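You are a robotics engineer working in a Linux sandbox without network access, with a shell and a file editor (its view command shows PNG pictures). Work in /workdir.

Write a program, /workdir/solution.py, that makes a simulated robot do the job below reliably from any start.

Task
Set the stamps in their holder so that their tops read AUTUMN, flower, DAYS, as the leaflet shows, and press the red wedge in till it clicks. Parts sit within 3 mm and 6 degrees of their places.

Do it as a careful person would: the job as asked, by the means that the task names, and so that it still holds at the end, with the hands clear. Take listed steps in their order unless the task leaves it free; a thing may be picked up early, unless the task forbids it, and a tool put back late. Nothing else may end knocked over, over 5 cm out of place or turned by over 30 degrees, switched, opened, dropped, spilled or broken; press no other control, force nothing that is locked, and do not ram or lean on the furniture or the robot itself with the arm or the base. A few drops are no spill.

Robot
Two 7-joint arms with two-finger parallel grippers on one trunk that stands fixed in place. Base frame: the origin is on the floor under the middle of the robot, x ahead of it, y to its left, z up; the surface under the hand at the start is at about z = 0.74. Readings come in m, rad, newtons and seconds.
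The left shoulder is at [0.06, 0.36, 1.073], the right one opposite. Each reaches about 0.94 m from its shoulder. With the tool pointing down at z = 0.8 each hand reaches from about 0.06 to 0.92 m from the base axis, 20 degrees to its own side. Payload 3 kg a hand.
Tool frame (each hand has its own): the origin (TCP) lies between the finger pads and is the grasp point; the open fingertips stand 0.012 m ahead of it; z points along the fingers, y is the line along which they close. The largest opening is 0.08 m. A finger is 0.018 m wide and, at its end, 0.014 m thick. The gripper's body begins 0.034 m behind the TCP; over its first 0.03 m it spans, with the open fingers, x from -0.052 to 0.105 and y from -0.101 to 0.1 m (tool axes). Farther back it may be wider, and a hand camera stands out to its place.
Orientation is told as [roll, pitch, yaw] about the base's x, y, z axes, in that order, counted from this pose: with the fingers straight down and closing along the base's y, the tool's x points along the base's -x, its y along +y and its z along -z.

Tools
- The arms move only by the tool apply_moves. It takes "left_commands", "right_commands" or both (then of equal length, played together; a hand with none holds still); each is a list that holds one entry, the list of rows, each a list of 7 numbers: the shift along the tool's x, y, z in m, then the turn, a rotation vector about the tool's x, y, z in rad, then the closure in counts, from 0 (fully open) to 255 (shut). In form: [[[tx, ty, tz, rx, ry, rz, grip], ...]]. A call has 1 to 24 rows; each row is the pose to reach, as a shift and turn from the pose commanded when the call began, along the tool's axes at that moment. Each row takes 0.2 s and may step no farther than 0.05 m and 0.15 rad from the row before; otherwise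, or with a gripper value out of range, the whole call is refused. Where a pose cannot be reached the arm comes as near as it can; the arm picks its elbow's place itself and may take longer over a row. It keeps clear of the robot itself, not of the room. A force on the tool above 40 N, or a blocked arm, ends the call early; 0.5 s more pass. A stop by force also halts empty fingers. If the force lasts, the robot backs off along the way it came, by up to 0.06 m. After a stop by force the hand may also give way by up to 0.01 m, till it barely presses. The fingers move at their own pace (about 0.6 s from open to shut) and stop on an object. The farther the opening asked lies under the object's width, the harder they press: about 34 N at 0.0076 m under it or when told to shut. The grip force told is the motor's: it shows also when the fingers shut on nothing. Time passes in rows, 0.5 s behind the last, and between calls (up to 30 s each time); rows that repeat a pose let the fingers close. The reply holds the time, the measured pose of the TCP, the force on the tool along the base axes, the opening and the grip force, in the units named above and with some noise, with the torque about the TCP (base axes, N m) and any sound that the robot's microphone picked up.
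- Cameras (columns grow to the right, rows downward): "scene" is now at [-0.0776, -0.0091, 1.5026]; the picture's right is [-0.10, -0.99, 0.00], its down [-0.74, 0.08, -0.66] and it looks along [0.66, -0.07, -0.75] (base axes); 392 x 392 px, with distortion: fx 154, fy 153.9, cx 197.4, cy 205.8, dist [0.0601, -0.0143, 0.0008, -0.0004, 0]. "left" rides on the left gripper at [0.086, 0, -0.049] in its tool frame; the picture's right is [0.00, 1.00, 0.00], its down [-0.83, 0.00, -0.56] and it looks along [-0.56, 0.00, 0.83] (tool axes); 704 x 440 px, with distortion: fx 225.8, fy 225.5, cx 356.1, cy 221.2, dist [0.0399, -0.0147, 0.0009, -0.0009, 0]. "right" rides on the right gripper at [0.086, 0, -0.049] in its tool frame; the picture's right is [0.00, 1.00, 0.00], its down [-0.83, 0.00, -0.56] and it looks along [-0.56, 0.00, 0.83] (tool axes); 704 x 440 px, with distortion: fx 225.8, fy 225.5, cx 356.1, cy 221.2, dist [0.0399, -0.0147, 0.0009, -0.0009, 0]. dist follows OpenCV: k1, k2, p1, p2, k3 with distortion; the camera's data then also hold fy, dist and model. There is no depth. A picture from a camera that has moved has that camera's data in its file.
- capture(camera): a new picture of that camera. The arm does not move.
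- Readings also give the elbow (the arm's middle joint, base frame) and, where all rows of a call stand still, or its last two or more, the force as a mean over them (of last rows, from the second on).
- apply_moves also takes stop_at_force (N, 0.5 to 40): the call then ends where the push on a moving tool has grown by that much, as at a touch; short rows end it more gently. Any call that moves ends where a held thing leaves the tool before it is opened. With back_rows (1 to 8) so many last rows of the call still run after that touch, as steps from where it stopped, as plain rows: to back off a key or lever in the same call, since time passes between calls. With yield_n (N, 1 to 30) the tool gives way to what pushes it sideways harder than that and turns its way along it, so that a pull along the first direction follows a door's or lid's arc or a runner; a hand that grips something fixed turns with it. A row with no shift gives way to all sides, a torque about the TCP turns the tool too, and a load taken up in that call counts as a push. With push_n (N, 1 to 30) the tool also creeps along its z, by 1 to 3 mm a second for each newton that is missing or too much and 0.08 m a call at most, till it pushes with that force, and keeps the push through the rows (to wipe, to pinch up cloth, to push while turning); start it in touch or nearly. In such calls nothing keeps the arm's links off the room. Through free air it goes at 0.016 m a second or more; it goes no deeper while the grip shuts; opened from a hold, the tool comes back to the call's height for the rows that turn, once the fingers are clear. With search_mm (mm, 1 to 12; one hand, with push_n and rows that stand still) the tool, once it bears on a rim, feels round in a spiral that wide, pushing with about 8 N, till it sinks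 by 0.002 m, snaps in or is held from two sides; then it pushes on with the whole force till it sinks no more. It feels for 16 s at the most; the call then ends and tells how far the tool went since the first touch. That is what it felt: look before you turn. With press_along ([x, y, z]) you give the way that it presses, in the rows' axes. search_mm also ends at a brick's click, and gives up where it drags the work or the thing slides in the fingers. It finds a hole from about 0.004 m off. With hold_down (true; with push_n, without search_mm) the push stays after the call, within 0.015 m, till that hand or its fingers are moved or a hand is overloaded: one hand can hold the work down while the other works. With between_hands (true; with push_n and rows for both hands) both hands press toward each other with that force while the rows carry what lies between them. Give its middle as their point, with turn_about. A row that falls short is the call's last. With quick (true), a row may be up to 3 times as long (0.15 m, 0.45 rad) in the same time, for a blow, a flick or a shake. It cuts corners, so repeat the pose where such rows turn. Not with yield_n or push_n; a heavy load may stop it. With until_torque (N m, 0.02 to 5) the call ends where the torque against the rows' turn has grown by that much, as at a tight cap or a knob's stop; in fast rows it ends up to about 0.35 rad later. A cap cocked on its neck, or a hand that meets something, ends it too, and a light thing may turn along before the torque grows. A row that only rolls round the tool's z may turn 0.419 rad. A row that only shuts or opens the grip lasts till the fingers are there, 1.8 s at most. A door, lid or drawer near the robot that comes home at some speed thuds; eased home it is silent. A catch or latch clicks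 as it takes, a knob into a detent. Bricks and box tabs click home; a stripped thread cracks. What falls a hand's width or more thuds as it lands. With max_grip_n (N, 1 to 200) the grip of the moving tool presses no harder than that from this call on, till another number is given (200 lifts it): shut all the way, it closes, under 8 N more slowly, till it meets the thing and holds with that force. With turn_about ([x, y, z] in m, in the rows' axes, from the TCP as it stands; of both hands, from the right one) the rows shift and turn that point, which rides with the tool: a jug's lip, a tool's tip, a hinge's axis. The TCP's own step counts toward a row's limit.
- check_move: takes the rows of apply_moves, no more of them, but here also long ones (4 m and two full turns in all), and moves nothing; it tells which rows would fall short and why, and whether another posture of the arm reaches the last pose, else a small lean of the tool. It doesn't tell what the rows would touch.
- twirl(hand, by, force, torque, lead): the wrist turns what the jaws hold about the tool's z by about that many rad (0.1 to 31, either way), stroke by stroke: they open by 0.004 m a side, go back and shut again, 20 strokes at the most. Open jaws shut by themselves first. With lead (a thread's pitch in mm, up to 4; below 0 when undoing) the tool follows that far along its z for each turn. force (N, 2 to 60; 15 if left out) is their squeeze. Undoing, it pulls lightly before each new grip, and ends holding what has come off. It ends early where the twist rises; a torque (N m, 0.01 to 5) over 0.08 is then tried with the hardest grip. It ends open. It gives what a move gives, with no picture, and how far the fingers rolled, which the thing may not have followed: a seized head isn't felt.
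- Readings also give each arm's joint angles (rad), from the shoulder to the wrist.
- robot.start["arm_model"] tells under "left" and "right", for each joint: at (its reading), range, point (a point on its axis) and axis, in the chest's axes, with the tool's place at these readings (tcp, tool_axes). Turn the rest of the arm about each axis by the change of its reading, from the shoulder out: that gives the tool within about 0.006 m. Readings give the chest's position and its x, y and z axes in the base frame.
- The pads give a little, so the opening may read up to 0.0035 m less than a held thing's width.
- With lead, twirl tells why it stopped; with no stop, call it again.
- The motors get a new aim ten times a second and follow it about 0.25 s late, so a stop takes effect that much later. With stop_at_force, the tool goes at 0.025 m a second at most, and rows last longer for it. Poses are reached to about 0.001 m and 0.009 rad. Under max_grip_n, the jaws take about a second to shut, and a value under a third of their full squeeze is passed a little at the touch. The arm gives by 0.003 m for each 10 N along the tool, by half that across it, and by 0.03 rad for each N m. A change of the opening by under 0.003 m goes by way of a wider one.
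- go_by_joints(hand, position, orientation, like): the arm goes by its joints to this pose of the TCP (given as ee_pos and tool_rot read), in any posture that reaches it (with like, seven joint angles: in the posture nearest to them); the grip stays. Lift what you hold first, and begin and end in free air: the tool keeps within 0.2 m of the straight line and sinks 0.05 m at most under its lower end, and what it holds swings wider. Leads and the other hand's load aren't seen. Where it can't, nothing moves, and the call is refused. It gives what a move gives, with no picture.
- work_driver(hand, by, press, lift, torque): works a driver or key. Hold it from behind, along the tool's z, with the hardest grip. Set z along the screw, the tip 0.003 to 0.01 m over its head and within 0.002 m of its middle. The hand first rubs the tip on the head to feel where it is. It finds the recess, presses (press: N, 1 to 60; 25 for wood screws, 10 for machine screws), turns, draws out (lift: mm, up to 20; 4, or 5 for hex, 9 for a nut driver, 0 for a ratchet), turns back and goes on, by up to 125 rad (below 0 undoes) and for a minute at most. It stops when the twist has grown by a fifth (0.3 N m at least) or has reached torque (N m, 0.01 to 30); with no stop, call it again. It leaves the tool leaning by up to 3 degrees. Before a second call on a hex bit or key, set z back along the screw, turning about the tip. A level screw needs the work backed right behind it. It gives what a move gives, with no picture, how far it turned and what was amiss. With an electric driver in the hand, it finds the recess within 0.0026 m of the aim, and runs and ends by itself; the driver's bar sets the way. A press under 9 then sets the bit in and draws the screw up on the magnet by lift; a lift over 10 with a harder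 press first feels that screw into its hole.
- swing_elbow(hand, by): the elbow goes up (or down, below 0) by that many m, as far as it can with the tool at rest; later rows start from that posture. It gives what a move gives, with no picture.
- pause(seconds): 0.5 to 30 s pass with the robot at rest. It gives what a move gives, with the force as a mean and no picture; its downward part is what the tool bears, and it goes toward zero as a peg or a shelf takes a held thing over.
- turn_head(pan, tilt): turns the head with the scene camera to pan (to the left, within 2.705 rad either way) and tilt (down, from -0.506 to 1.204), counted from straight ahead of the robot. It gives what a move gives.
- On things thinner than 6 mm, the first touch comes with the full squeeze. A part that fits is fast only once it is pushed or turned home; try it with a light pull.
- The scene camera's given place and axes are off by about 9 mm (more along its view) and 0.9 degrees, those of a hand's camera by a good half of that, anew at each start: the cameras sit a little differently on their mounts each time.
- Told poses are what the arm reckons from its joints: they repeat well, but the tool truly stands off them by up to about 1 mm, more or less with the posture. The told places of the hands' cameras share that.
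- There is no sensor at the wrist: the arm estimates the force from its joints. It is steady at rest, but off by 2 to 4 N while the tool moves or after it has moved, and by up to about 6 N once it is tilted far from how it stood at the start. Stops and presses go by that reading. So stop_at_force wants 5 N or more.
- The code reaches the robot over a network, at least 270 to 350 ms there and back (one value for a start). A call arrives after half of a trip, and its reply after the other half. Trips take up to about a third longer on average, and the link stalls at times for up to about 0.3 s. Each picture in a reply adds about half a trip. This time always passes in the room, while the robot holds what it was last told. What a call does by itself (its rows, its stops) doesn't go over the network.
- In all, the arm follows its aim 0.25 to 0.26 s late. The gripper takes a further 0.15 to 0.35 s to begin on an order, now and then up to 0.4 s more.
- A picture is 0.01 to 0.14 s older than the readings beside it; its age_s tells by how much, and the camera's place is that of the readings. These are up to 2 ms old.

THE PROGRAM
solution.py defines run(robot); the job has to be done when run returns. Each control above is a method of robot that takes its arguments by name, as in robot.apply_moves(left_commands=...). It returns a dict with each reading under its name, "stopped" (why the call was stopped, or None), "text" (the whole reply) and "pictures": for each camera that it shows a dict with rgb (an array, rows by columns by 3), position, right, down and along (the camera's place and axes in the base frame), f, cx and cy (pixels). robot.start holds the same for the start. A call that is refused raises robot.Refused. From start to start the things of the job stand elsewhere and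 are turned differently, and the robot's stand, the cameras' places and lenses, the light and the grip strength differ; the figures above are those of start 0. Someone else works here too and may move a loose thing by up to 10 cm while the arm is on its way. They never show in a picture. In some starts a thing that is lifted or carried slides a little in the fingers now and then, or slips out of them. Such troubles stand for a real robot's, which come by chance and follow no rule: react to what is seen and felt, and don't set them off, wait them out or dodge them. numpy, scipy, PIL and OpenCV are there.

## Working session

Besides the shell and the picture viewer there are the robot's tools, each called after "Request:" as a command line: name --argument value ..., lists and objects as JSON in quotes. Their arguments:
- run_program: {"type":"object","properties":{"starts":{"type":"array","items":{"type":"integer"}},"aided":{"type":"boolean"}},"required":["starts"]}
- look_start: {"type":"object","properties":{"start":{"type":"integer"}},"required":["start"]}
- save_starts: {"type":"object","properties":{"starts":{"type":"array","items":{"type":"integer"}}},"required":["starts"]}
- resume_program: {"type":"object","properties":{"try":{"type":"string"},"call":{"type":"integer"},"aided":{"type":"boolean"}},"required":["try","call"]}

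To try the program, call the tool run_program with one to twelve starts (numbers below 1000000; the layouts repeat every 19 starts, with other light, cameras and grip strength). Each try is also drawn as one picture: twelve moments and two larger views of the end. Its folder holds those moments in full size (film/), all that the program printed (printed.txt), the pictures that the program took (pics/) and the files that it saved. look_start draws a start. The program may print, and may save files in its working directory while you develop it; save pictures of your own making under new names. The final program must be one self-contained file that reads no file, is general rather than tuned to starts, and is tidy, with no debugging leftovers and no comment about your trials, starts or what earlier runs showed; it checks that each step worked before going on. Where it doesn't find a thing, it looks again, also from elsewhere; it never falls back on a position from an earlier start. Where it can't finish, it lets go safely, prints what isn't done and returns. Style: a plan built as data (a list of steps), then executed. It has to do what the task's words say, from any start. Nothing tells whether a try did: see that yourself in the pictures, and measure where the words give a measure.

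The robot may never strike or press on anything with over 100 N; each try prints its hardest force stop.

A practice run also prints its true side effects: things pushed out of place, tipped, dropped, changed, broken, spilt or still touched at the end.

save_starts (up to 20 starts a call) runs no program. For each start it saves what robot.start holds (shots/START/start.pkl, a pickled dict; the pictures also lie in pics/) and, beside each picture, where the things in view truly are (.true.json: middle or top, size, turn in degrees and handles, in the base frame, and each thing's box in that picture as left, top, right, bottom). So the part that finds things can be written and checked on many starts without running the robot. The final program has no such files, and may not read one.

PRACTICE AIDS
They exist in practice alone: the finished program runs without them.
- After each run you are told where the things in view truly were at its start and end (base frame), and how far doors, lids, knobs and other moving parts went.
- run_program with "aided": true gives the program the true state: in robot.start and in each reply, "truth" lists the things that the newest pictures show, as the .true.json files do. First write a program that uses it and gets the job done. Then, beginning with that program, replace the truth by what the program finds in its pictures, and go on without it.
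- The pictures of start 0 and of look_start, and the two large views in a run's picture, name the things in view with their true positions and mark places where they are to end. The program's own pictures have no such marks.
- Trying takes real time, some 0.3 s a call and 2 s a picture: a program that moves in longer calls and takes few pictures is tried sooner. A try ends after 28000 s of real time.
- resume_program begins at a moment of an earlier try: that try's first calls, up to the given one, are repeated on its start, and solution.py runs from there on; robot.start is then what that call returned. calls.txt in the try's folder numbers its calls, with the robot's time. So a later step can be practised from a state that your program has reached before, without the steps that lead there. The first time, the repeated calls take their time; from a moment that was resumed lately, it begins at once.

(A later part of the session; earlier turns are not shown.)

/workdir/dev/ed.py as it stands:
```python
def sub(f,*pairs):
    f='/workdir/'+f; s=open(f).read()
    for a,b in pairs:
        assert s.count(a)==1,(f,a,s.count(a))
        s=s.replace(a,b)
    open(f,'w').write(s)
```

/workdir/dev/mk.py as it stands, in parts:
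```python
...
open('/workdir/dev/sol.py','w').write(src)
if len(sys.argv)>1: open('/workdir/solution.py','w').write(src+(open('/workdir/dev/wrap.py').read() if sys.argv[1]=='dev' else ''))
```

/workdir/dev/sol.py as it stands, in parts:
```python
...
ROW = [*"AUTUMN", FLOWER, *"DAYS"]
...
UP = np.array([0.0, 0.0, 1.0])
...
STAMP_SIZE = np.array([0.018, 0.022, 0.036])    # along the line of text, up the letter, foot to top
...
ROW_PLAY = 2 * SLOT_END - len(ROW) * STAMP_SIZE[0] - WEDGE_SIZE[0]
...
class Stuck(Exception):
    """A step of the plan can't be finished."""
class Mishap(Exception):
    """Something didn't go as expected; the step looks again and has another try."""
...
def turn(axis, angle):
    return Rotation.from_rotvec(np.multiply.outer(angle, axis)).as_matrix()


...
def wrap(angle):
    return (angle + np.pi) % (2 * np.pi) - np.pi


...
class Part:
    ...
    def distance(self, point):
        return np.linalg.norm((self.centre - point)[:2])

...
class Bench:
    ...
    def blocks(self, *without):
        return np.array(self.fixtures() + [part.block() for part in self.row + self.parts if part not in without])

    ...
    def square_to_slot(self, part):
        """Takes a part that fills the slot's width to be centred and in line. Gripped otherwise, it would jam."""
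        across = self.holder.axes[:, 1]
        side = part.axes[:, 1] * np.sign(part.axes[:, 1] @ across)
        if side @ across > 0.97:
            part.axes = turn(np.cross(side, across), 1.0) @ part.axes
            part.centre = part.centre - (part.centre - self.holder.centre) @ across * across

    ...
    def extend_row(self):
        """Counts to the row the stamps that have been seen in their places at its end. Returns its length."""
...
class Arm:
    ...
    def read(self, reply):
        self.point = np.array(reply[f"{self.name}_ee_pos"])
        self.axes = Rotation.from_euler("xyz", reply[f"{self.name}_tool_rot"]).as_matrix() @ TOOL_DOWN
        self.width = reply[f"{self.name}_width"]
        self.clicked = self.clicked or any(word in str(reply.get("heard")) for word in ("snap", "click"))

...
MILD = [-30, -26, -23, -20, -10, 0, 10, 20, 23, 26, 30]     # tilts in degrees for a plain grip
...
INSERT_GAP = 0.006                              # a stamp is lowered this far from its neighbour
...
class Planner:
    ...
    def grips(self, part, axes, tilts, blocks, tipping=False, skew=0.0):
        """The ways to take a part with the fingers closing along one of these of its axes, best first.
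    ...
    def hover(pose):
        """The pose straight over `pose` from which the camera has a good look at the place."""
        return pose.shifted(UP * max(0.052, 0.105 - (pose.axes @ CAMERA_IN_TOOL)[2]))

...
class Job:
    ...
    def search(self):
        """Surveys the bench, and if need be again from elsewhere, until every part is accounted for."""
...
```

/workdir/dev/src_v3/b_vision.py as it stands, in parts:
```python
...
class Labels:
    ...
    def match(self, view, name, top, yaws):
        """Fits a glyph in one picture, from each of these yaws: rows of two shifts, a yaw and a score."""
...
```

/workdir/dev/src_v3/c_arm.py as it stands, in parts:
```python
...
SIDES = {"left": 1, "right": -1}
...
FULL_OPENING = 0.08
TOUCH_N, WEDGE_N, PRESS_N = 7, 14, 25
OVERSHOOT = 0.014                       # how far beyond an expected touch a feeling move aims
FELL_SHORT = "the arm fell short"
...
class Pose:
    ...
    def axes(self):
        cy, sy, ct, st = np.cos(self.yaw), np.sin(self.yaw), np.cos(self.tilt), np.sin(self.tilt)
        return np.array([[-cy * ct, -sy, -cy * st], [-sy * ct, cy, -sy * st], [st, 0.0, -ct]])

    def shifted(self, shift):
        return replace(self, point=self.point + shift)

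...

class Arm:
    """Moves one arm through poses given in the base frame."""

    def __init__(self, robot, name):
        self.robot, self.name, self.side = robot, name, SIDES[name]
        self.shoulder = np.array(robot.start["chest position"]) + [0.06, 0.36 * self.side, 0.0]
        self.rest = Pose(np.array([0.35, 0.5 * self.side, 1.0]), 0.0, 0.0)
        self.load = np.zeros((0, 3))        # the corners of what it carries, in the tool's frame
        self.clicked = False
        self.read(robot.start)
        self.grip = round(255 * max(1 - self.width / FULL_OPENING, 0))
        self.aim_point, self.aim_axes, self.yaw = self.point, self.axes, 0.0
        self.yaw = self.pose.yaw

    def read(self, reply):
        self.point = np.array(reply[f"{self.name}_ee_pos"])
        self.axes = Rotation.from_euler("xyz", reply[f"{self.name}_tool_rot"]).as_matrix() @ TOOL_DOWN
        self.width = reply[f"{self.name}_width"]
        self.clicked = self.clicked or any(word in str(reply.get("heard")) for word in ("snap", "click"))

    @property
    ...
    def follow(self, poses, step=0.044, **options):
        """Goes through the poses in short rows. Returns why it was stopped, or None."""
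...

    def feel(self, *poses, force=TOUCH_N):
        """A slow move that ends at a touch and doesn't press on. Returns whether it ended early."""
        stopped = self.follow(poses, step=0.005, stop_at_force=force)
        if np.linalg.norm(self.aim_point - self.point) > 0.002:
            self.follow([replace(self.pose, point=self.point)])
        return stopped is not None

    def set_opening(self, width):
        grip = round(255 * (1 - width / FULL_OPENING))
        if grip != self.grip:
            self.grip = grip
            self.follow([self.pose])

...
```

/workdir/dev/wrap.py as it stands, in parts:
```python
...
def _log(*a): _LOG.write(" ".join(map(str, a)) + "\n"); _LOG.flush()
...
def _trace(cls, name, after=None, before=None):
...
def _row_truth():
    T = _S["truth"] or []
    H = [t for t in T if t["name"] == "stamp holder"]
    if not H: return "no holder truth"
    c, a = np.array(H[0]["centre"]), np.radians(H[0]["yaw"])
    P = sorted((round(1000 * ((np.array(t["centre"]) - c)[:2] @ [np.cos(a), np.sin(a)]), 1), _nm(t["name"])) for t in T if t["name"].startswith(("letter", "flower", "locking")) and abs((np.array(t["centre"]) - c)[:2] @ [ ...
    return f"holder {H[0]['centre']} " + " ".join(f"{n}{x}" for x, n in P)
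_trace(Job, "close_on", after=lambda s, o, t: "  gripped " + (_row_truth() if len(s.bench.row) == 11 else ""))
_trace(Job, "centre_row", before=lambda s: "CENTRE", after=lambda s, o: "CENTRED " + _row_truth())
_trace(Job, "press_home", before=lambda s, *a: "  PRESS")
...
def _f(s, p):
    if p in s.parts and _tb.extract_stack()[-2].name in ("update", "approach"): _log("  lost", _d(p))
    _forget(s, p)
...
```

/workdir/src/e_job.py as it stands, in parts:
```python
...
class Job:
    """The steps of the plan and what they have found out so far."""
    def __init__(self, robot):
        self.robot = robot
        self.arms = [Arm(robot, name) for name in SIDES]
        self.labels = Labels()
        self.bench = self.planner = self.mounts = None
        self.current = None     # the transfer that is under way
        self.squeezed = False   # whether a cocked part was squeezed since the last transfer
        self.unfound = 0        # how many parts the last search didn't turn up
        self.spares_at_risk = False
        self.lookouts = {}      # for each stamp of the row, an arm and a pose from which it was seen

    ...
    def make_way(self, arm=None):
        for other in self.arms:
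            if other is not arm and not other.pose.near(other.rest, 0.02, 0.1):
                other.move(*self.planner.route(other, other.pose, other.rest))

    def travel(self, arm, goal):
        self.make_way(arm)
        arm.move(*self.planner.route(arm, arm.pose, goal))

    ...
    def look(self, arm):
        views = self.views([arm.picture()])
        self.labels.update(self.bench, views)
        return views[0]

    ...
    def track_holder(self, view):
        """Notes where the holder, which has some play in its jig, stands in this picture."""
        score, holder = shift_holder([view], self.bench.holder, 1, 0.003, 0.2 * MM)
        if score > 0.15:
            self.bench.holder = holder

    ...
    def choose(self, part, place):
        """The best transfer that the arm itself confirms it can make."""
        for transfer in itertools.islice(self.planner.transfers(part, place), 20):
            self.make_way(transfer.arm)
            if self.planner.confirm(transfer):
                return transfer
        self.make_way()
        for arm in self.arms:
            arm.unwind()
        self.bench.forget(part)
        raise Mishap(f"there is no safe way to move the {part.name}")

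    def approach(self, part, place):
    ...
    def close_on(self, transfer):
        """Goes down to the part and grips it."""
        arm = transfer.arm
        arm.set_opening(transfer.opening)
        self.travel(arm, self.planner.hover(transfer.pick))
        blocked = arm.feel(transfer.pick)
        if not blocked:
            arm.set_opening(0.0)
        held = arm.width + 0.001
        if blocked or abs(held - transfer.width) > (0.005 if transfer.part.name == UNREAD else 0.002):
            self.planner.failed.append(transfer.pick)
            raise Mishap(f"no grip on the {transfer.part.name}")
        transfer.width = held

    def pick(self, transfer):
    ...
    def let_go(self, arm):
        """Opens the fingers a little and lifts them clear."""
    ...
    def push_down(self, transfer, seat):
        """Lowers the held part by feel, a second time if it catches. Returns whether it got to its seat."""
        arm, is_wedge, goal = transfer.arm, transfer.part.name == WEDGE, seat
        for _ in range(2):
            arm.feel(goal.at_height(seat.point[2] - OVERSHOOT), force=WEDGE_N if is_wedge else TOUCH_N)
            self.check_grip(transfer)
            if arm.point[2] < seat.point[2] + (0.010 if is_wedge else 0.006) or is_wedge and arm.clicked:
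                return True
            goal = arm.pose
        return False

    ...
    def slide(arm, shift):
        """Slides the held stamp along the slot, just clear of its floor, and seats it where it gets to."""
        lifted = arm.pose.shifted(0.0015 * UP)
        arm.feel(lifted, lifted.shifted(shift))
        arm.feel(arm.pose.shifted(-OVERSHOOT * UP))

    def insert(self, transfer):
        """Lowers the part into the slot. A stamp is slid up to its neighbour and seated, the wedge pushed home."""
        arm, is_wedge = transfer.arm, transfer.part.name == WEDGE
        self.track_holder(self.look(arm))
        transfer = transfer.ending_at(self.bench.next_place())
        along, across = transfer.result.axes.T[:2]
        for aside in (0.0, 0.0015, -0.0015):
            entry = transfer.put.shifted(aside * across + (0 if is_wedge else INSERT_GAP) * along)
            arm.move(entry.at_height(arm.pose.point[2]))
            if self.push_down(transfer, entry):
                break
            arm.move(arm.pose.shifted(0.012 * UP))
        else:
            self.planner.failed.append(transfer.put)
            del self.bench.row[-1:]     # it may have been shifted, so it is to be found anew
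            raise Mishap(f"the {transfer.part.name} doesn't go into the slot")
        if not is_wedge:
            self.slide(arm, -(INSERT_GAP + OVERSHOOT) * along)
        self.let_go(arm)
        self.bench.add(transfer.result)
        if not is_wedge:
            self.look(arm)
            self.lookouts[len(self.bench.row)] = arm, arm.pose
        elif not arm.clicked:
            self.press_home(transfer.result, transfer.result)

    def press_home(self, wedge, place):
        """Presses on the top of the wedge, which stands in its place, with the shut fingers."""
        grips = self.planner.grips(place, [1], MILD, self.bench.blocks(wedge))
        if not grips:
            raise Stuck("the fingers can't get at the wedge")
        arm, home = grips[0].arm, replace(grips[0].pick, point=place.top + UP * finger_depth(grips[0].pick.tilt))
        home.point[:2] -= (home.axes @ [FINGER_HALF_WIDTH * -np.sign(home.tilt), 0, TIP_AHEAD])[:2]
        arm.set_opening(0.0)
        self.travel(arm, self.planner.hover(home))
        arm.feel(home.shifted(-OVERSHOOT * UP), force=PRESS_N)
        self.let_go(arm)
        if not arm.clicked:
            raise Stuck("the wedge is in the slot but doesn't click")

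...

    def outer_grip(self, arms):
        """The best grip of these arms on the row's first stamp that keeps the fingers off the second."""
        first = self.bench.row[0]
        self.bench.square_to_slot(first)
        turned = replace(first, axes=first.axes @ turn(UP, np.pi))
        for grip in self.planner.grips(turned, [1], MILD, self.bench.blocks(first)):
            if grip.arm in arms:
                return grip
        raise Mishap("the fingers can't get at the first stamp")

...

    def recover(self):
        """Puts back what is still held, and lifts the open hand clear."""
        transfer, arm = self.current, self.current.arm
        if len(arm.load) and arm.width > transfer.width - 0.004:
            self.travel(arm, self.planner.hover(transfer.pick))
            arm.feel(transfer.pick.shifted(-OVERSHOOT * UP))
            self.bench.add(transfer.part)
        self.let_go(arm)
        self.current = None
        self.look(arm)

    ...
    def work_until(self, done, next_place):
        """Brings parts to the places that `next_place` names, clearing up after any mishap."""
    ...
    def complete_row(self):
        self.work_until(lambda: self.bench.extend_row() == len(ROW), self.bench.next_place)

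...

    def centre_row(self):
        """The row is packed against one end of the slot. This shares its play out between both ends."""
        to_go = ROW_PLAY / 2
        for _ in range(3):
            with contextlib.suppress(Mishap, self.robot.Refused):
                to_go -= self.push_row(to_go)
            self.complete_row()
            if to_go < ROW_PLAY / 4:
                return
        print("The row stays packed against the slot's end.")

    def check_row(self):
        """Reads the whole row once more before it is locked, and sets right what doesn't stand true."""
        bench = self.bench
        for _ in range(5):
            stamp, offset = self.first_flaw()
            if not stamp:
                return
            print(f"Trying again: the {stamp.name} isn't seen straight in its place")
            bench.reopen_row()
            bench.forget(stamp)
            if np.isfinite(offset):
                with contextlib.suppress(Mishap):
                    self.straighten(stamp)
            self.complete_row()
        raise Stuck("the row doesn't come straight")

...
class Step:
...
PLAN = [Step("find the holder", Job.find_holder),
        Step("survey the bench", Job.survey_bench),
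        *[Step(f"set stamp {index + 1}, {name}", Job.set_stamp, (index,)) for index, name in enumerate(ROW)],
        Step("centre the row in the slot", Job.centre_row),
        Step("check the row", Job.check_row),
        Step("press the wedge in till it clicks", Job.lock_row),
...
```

```bash
cd /workdir && for s in 107 109; do awk '/^WEDGE OFF/{f=1} f' runs/031_start$s/log.txt | grep -vE "pic" | sed -E 's/ q4,7=[^ ]+//' | cut -c1-150 | head -14; done; for f in runs/0{18,27,28,30}_start*/log.txt; do if grep -q "  PRESS" $f; then echo $f; grep -B5 -A6 "  PRESS" $f | sed -E 's/ q4,7=[^ ]+//' | cut -c1-150| grep -E " F p|heard"; fi; done
```

```text
WEDGE OFF -0.0045 107
    #329 542s l n1 p[703.9, -18.3, 855.6] r[0.0, -0.0, -90.0] f[-0.1, -0.1, 0.0] w21.4 
    #330 546s l n15 F p[704.2, -18.9, 799.2] r[-0.0, -0.0, -90.0] f[0.2, -2.5, 2.6] w21.4 {'stopped': 'touch'}
    #331 548s l n1 p[704.6, -18.3, 798.5] r[-0.0, -0.0, -90.0] f[-1.1, -0.5, 0.8] w31.4 
    #332 549s l n2 p[703.5, -18.5, 853.8] r[0.0, -0.0, -90.0] f[-1.0, 0.3, -0.5] w31.4 
  PRESS
    #333 550s l n1 p[703.6, -18.7, 854.0] r[1.0, -0.0, -90.0] f[-0.5, 0.2, -0.1] w0.0 
    #334 551s l n1 p[704.0, -13.9, 868.5] r[-0.0, 0.0, -90.0] f[-0.1, -0.3, -0.3] w0.0 
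    #335 555s l n14 F p[704.2, -15.8, 813.2] r[0.0, -0.0, -90.0] f[-1.1, 0.3, 2.9] w0.0 {'stopped': 'touch'}
    #336 557s l n1 p[704.6, -13.8, 813.6] r[-0.0, 0.0, -90.0] f[0.4, 1.6, 4.1] w10.2 {'heard': 'snap'}
    #337 558s l n1 p[703.2, -14.4, 854.6] r[-0.0, 0.0, -90.0] f[-1.2, -0.6, -1.0] w9.9 
  holder holder [704.0, 80.4, 768.5] yaw -90 up 1 [true holder err [-1.0, -0.6, 0.5] yaw -90.0 tilt 0]
    #338 562s l n18 p[349.5, 499.6, 1000.8] r[-0.0, 0.0, 0.0] f[-0.4, -0.7, 0.5] w9.9 
END real 1065 cpu 87
WEDGE OFF -0.0015 109
    #397 665s r n1 p[705.4, 27.1, 854.5] r[0.0, 0.0, 90.0] f[-1.0, 0.6, 2.3] w21.1 
    #398 669s r n14 F p[705.0, 27.5, 798.0] r[0.0, 0.0, 90.0] f[-0.8, 0.7, 1.2] w21.1 {'stopped': 'touch'}
    #399 670s r n1 p[705.0, 27.6, 798.0] r[0.0, 0.0, 90.0] f[-0.5, 0.7, 0.3] w31.3 
    #400 672s r n2 p[704.0, 27.7, 853.4] r[0.0, 0.0, 90.0] f[0.3, -0.4, 0.3] w31.3 
  PRESS
    #401 673s r n1 p[704.0, 27.7, 853.6] r[0.0, 0.0, 90.0] f[-0.5, 0.1, 0.6] w0.0 
    #402 674s r n1 p[703.8, 30.6, 868.5] r[0.0, 0.0, 90.0] f[-0.5, -0.1, 0.0] w0.0 
    #403 678s r n14 F p[705.5, 31.0, 813.1] r[0.0, 0.0, 90.0] f[-0.1, -0.8, 3.8] w0.0 {'stopped': 'touch'}
    #404 680s r n1 p[705.2, 31.6, 813.3] r[-0.0, 0.0, 90.0] f[1.0, 0.2, 3.7] w9.9 {'heard': 'snap'}
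    #405 681s r n1 p[704.7, 31.1, 854.2] r[0.0, 0.0, 90.0] f[0.3, 0.7, -0.5] w9.9 
  holder holder [704.4, 129.4, 768.5] yaw -90 up 1 [true holder err [-0.6, -1.6, 0.5] yaw -90.0 tilt 0]
    #406 685s r n19 p[349.1, -500.8, 997.2] r[1.0, -0.0, -0.0] f[1.1, 0.4, -0.5] w9.9 
END real 1221 cpu 84
runs/018_start1/log.txt
    #1045 1966s r n14 F p[755.7, -122.0, 798.5] r[0.0, -0.0, 90.0] f[-0.3, 1.6, -0.4] w21.4 {'stopped': 'touch'}
    #1050 1975s r n14 F p[756.3, -118.1, 812.8] r[0.0, 0.0, 90.0] f[-2.2, 0.0, 2.6] w0.0 {'stopped': 'touch', 'heard': 'snap'}
runs/030_start104/log.txt
    #451 787s r n14 F p[705.6, -173.9, 798.7] r[-0.0, 0.0, 90.0] f[1.3, -0.3, -1.8] w21.4 {'stopped': 'touch'}
    #456 796s r n15 F p[705.6, -169.9, 813.4] r[-0.0, 0.0, 90.0] f[0.4, -3.4, 0.4] w0.0 {'stopped': 'touch', 'heard': 'snap'}
```

```bash
cd /workdir && cat > solution.py <<'EOF'
import numpy as np
def run(robot):
    s = robot.start
    h = min(("left", "right"), key=lambda h: s[h + "_ee_pos"][2])
    def show(tag, r):
        print(tag, np.round(np.array(r[h + "_ee_pos"]) * 1000, 1), r[h + "_ft_force"], r[h + "_width"], "heard", r.get("heard"), str(r["stopped"])[:40], r["clock"])
    def truth(tag):
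        c = robot.capture(camera=h); T = c["truth"] + robot.capture(camera="scene")["truth"]
        print(tag, {t["name"][:8]: (t["centre"], t["tilt"], t["yaw"], t["foot_top_z"]) for t in T if "wedge" in t["name"] or "holder" in t["name"] or "letter s" in t["name"]})
        return c
    def mv(rows, **k): return robot.apply_moves(**{h + "_commands": [rows]}, **k)
    show("start", s); print([k for k in truth("t0") if not k.startswith(("left", "right"))])
    show("shut", mv([[0, 0, 0, 0, 0, 0, 255]] * 3))
    # yaw 90: tool x = -y base, tool y = -x base
    show("over", mv([[-0.003, -0.001, 0.034, 0, 0, 0, 255]] * 2))
    show("touch", mv([[0, 0, 0.002 * i, 0, 0, 0, 255] for i in range(1, 10)], stop_at_force=5))
    for n in (5, 8, 11, 14, 18, 22, 26, 30):
        r = mv([[0, 0, 0, 0, 0, 0, 255]] * 6, push_n=n); show(f"push {n}", r)
        if r.get("heard"): break
    truth("t1")
    show("up", mv([[0, 0, -0.02, 0, 0, 0, 255]] * 2))
    truth("t2")
EOF
```

```text
(no output)
```

Request:
resume_program --try "031_start109" --call 400 --aided true

```text
start 109: the program ran to its end; ended at 698 s after 18 calls; force stops 0; side effects: none; picture: runs/034_start109/film.png
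truly, at the start (base frame, m): letter a stamp middle [0.596, 0.468, 0.776], turned -109.0 degrees; letter a stamp middle [0.48, 0.297, 0.776], turned -128.0 degrees; letter d stamp middle [0.633, 0.212, 0.776], turned -14.0 degrees; letter m stamp middle [0.631, 0.161, 0.776], turned 67.0 degrees; letter n stamp middle [0.479, 0.009, 0.776], turned -76.0 degrees; letter s stamp middle [0.663, -0.21, 0.776], turned -13.0 degrees; letter t stamp middle [0.607, 0.026, 0.776], turned 155.0 degrees; letter u stamp middle [0.773, 0.029, 0.776], turned 57.0 degrees; letter u stamp middle [0.486, -0.144, 0.776], turned 122.0 degrees; letter y stamp middle [0.415, 0.07, 0.751], turned -114.0 degrees; flower stamp middle [0.438, 0.172, 0.749], turned 132.0 degrees; locking wedge middle [0.555, 0.119, 0.776], turned 169.0 degrees; letter e stamp middle [0.585, 0.39, 0.776], turned -98.0 degrees; letter o stamp middle [0.53, 0.28, 0.776], turned -104.0 degrees; letter r stamp middle [0.64, -0.02, 0.776], turned -81.0 degrees; stamp project board middle [0.63, 0.13, 0.755], turned -90.0 degrees
truly, at the end (base frame, m): letter a stamp middle [0.706, 0.083, 0.78], turned -90.0 degrees; letter a stamp middle [0.706, 0.227, 0.78], turned -90.0 degrees; letter d stamp middle [0.706, 0.101, 0.78], turned -90.0 degrees; letter m stamp middle [0.706, 0.155, 0.78], turned -90.0 degrees; letter n stamp middle [0.706, 0.137, 0.78], turned -90.0 degrees; letter s stamp middle [0.705, 0.047, 0.78], turned -90.0 degrees; letter t stamp middle [0.706, 0.191, 0.78], turned -90.0 degrees; letter u stamp middle [0.705, 0.209, 0.78], turned -90.0 degrees; letter u stamp middle [0.706, 0.173, 0.78], turned -90.0 degrees; letter y stamp middle [0.705, 0.065, 0.78], turned -90.0 degrees; flower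 stamp middle [0.705, 0.119, 0.78], turned 90.0 degrees; locking wedge middle [0.706, 0.031, 0.783], turned -90.0 degrees; letter r stamp middle [0.64, -0.02, 0.776], turned -81.0 degrees; stamp holder middle [0.706, 0.131, 0.768], turned -90.0 degrees; stamp project board middle [0.63, 0.13, 0.755], turned -90.0 degrees; title stamp leaflet middle [0.914, 0.142, 0.873], turned -91.0 degrees
start [704.4  27.3 853.4] [0.3, -0.4, 0.3] 0.0313 heard None None 671.8
t0 {'letter s': ([0.705, 0.047, 0.78], 0, -90.0, [0.762, 0.798]), 'locking ': ([0.705, 0.032, 0.783], 0, -91.0, [0.765, 0.801]), 'stamp ho': ([0.705, 0.131, 0.768], 0, -90.0, [0.758, 0.779])}
['stopped', 'text', 'taken', 'truth', 'pictures']
shut [704.4  27.3 853.4] [-0.5, 0.1, 0.5] 0.0 heard None None 674.7
over [705.1  30.7 819.9] [0.5, -1.0, 0.3] 0.0 heard None None 675.9
touch [705.2  30.4 813.4] [0.5, 0.3, 1.7] 0.0 heard snap stopped in row 6 (right hand): the force 678.0
push 5 [705.3  30.4 813.4] [-0.7, 0.2, 4.9] 0.0 heard None None 680.1
push 8 [705.4  30.4 813.3] [-2.0, -0.8, 8.2] 0.0 heard None None 682.1
push 11 [705.6  30.4 813.3] [-3.5, -1.5, 11.5] 0.0 heard None None 684.1
push 14 [705.9  30.5 813.5] [-5.0, -2.3, 13.4] 0.0 heard None None 686.1
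push 18 [705.9  30.5 813.5] [-6.6, -3.1, 16.8] 0.0 heard None None 688.2
push 22 [706.   30.5 813.5] [-8.8, -4.8, 21.9] 0.0 heard None None 690.2
push 26 [705.9  30.5 813.5] [-7.1, -4.8, 25.1] 0.0 heard None None 692.2
push 30 [706.   30.6 813.4] [-9.1, -6.4, 29.9] 0.0 heard None None 694.3
t1 {'letter s': ([0.705, 0.047, 0.78], 0, -90.0, [0.762, 0.798]), 'locking ': ([0.706, 0.031, 0.783], 0, -90.0, [0.765, 0.801]), 'stamp ho': ([0.706, 0.131, 0.768], 0, -90.0, [0.758, 0.779])}
up [704.8  30.3 816.1] [0.8, 0.9, -1.3] 0.0 heard None None 696.6
t2 {'letter s': ([0.705, 0.047, 0.78], 0, -90.0, [0.762, 0.798]), 'locking ': ([0.706, 0.031, 0.783], 0, -90.0, [0.765, 0.801]), 'stamp ho': ([0.706, 0.131, 0.768], 0, -90.0, [0.758, 0.779])}
```

```bash
cd /workdir && cat > dev/zz8.py <<'EOF'
import glob,re,sys,numpy as np
out=[]
for f in sorted(sum((glob.glob(f'/workdir/runs/{p}_start*/log.txt') for p in sys.argv[1:]),[])):
    L=[l for l in open(f).read().split('\n')]
    M=[l for l in L if re.match(r'    #\d+ \d+s',l)]
    P=lambda b: np.array(eval(re.search(r' p(\[[^]]*\])',b).group(1)))
    for i,l in enumerate(M):
        if "'snap'" in l and ' F p' in l and 'w0.0' not in l:
            j=i-1
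            while ' F p' in M[j]: j-=1
            a,b,c=P(M[j]),P(l),P(M[i+1])
            out.append([*(b-a)[:2],*(c-b)[:2]])
            if "'pop'" in M[i+1]: print(f[14:27],'POP',np.round(out[-1],1))
A=np.array(out); print(len(A),'push dx dy, open dx dy'); print(np.round(A.mean(0),2),np.round(A.std(0),2)); print(np.round(np.sort(A[:,1]),1)); print(np.round(np.sort(A[:,3]),1))
EOF
python3 dev/zz8.py 011 012 013 014 015 016 017 018 027 028; python3 dev/zz8.py 030; grep -n "def shift_holder" -A22 src/b_vision.py
```

```text
011_start50/l POP [ 0.3 -0.5  0.  -0.1]
012_start40/l POP [-0.4  1.2  0.2 -1.1]
013_start67/l POP [-0.5 -0.5  0.8  1.1]
34 push dx dy, open dx dy
[ 0.21  0.12 -0.19 -0.14] [0.62 0.74 0.57 0.64]
[-1.4 -1.4 -1.2 -1.  -0.9 -0.7 -0.5 -0.5 -0.3 -0.3 -0.3 -0.2  0.   0.
  0.   0.1  0.2  0.3  0.3  0.4  0.5  0.6  0.6  0.6  0.7  0.7  0.7  0.8
  0.9  1.   1.   1.1  1.2  1.2]
[-1.1 -1.1 -1.1 -1.  -1.  -1.  -1.  -0.9 -0.7 -0.6 -0.5 -0.2 -0.1 -0.1
 -0.1 -0.1  0.   0.   0.   0.   0.   0.   0.   0.   0.   0.   0.2  0.3
  0.3  0.8  0.9  1.   1.1  1.1]
5 push dx dy, open dx dy
[ 0.02 -0.34  0.14 -0.  ] [0.65 0.26 0.85 0.22]
[-0.6 -0.5 -0.5 -0.2  0.1]
[-0.2 -0.2  0.   0.   0.4]
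346:def shift_holder(views, holder, axis, reach, step, yaws=(0.0,)):
347-    """Tries every shift of the holder along one of its axes, at each yaw: (score, holder at the best)."""
348-    shifts, yaws = grid(np.arange(-reach, reach, step), yaws).T
349-    centres, axes = holder.centre + np.outer(shifts, holder.axes[:, axis]), turn(UP, yaws) @ holder.axes
350-    scores = OUTLINES[HOLDER].score(views, centres, axes, step)
351-    return scores.max(), Part(HOLDER, centres[np.argmax(scores)], axes[np.argmax(scores)])
352-
353-
354-def measure_holder(views, holder):
355-    """The holder in the hand cameras' pictures, by its outline and its red mark: (score, holder)."""
356-    holder = shift_holder(views, holder, 1, 0.05, 2 * MM, np.linspace(-0.06, 0.06, 7))[1]
357-    holder = OUTLINES[HOLDER].fit(views, holder)[1]
358-    shifts = np.outer(np.arange(-0.045, 0.045, MM), holder.axes[:, 0])
359-    marks = holder.top + TRIANGLE_X * holder.axes[:, 0] + shifts
360-    seen = np.array([view.sees(marks) for view in views])
361-    redness = (seen * [view.sample(view.red, marks) for view in views]).sum(0) / np.maximum(seen.sum(0), 1)
362-    holder = replace(holder, centre=holder.centre + shifts[np.argmax(np.convolve(redness, np.ones(5), "same"))])
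363-    score, holder = OUTLINES[HOLDER].fit(views, shift_holder(views, holder, 0, 0.006, 0.5 * MM)[1])
364-    return score * (redness.max() > 0.05), holder
365-
366-
367-LYING = [turn([0, 1, 0], np.pi / 2), turn([0, 1, 0], np.pi / 2) @ turn(UP, np.pi / 2)]
368-EDGES_ALONG_Y = [np.eye(3), turn(UP, np.pi / 2), turn([1, 0, 0], np.pi / 2)]
```

```bash
cd /workdir && python3 - <<'EOF'
import sys; sys.path.insert(0,'dev')
from ed import sub
sub('src/c_arm.py',
 ("TOUCH_N, WEDGE_N, PRESS_N = 7, 14, 25\n", "TOUCH_N, WEDGE_N = 7, 14\nPRESSES_N = [14, 25, 7, 25]             # one after the other on top of the wedge, until it clicks\n"),
 ('''class Arm:
    """Moves one arm through poses given in the base frame."""

    def __init__(self, robot, name):
        self.robot, self.name, self.side = robot, name, SIDES[name]
''','''class Catch:
    """The wedge's catch, known by its sounds: it snaps as it takes, and pops if it lets go again."""

    def __init__(self):
        self.holds = False

    def listen(self, reply):
        heard = str(reply.get("heard"))
        self.holds = "pop" not in heard and (self.holds or "snap" in heard or "click" in heard)


class Arm:
    """Moves one arm through poses given in the base frame."""

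    def __init__(self, robot, name, catch):
        self.robot, self.name, self.side, self.catch = robot, name, SIDES[name], catch
'''),
 ("        self.clicked = False\n", ""),
 ('''        self.clicked = self.clicked or any(word in str(reply.get("heard")) for word in ("snap", "click"))
''','''        self.catch.listen(reply)
'''),
 ('''    def feel(self, *poses, force=TOUCH_N):''','''    def feel(self, *poses, force=TOUCH_N, step=0.005):'''),
 ('''self.follow(poses, step=0.005, stop_at_force=force)''','''self.follow(poses, step=step, stop_at_force=force)'''))
sub('src/e_job.py',
 ('''        self.arms = [Arm(robot, name) for name in SIDES]
''','''        self.catch = Catch()
        self.arms = [Arm(robot, name, self.catch) for name in SIDES]
'''),
 ("or is_wedge and arm.clicked:", "or is_wedge and self.catch.holds:"),
 ("        elif not arm.clicked:\n", "        elif not self.catch.holds:\n"),
 ("        arm.feel(lifted, lifted.shifted(shift))\n", "        arm.feel(lifted, lifted.shifted(shift), step=0.002)\n"),
 ('''        """Presses on the top of the wedge, which stands in its place, with the shut fingers."""''',
  '''        """Presses on the top of the wedge, which stands in its place, with the shut fingers until it is caught."""'''),
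 ('''        arm.set_opening(0.0)
        self.travel(arm, self.planner.hover(home))
        arm.feel(home.shifted(-OVERSHOOT * UP), force=PRESS_N)
        self.let_go(arm)
        if not arm.clicked:
            raise Stuck("the wedge is in the slot but doesn't click")
''','''        for force in PRESSES_N:
            arm.set_opening(0.0)
            self.travel(arm, self.planner.hover(home))
            arm.feel(home.shifted(-OVERSHOOT * UP), force=force)
            self.let_go(arm)
            if self.catch.holds:
                return
        raise Stuck("the wedge is in the slot but doesn't click")
'''),
 ('''        for arm in self.arms:
            arm.clicked = False
        self.work_until(lambda: bench.extend_row() == len(ROW) and any(arm.clicked for arm in self.arms),
                        bench.next_place)
''','''        self.catch.holds = False
        self.work_until(lambda: bench.extend_row() == len(ROW) and self.catch.holds, bench.next_place)
'''))
s=open('src/e_job.py').read()
a=s.index('    def outer_grip(self'); b=s.index('    def recover(self):')
s=s[:a]+'''    def outer_grip(self, stamp, arms):
        """The best grip of these arms on a stamp at an end of the row that keeps the fingers off its neighbour."""
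        self.bench.square_to_slot(stamp)
        turned = replace(stamp, axes=stamp.axes @ turn(UP, np.pi * (stamp is self.bench.row[0])))
        for grip in self.planner.grips(turned, [1], MILD, self.bench.blocks(stamp)):
            if grip.arm in arms:
                return grip
        raise Mishap(f"the fingers can't get at the {stamp.name}")

    def push_row(self, stamp, distance):
        """Grips a stamp at an end of the row and slides it along, with those in its way. Returns how far it went."""
        went, along = 0.0, self.bench.holder.axes[:, 0]
        try:
            grip = self.current = self.outer_grip(stamp, self.arms)
            grip.arm.set_opening(grip.opening)
            self.travel(grip.arm, self.planner.hover(grip.pick))
            self.track_holder(self.look(grip.arm))
            self.close_on(self.outer_grip(stamp, [grip.arm]))
            start = grip.arm.point
            self.slide(grip.arm, distance * along)
            went = (grip.arm.point - start) @ along
        except (Mishap, self.robot.Refused) as mishap:
            print(f"Trying again: {mishap}")
        self.complete_row()
        return went

'''+s[b:]
a=s.index('    def centre_row(self):'); b=s.index('    def check_row(self):')
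s=s[:a]+'''    def close_up_row(self):
        """Each stamp pushes the one before it home. This does so for the last, if it is seen to stand apart."""
        for _ in range(2):
            *_, neighbour, last = self.bench.row
            if last.distance(neighbour.centre) > STAMP_SIZE[0] + ROW_PLAY / 2:
                self.push_row(last, -INSERT_GAP)

    def centre_row(self):
        """The row is packed against one end of the slot. This shares its play out between both ends."""
        to_go = ROW_PLAY / 2
        for _ in range(3):
            if to_go > ROW_PLAY / 4:
                to_go -= self.push_row(self.bench.row[0], to_go)

'''+s[b:]
s=s.replace('''        Step("centre the row in the slot", Job.centre_row),
''','''        Step("close the row up", Job.close_up_row),
        Step("centre the row in the slot", Job.centre_row),
''')
open('src/e_job.py','w').write(s)
s=open('dev/wrap.py').read()
if 'close_up_row' not in s:
    s=s.replace('_trace(Job, "centre_row"','''_trace(Job, "close_up_row", before=lambda s: f"CLOSE gap {(s.bench.row[-1].distance(s.bench.row[-2].centre) - .018) * 1000:.1f} " + _row_truth(), after=lambda s, o: "CLOSED " + _row_truth())
_trace(Job, "push_row", after=lambda s, o, p, d: f"  PUSHED {p.name} {o*1000:.1f} of {d*1000:.1f}")
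_trace(Job, "centre_row"''')
    open('dev/wrap.py','w').write(s)
open('dev/latch.py','w').write('''

# ---- harness: last stamp left apart in every other start; wedge popped once in some; light pull at the end
import os as _os
_K = int(_os.getcwd().split("start")[-1])
_slide0 = Job.slide; _H = {}
def _let_go3(self, arm, _f=Job.let_go):
    who = _tb.extract_stack()[-2].name
    if who == "insert" and len(self.bench.row) == 10 and _K % 2 and "gap" not in _H:
        _H["gap"] = 1; _log("  HARNESS gap"); _slide0(arm, 0.0045 * self.bench.holder.axes[:, 0])
    if who == "insert" and len(self.bench.row) == 11 and _K % 3 and "pop" not in _H:
        _H["pop"] = 1; _log("  HARNESS pop"); p = arm.pose
        for d in (0.002, 0.004, 0.006):
            if self.catch.holds: arm.follow([p.shifted(-d * self.bench.holder.axes[:, 0] * (1 if _K % 2 else 0) + d * UP * (0 if _K % 2 else 1))], step=0.002)
    _f(self, arm)
Job.let_go = _let_go3
def _pull(self):
    _log("FINAL", self.catch.holds); b = self.bench; w = b.row[-1]
    g = self.planner.grips(w, [1], MILD, b.blocks(w))[0]; arm = g.arm
    arm.set_opening(g.opening); self.travel(arm, self.planner.hover(g.pick)); self.track_holder(self.look(arm))
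    self.robot.capture(camera="scene"); _log("FINALROW", _row_truth())
    b.square_to_slot(w); g = [x for x in self.planner.grips(w, [1], MILD, b.blocks(w)) if x.arm is arm][0]
    arm.feel(g.pick); arm.grip = 255; arm.follow([arm.pose] * 3, max_grip_n=7)
    p = arm.pose; arm.follow([p.shifted(0.006 * UP)], step=0.001)
    T = self.robot.capture(camera=arm.name)["truth"]
    _log("PULLED holds", self.catch.holds, [(t["centre"][2], t["tilt"]) for t in T if "wedge" in t["name"] or "holder" in t["name"]])
    arm.follow([p], step=0.001); self.let_go(arm); self.make_way()
PLAN.append(Step("pull", _pull))
''')
EOF
grep -n "clicked\|PRESS_N" src/*.py; python3 dev/mk.py dev && cat dev/latch.py >> solution.py && python3 -c "import ast;ast.parse(open('solution.py').read())"
```

```text
src/a_head.py:35:WEDGE_HOME_Z = 0.783                            # height of the wedge's middle once it has clicked
src/e_job.py:518:    print("The stamps are set and the wedge has clicked.")
```

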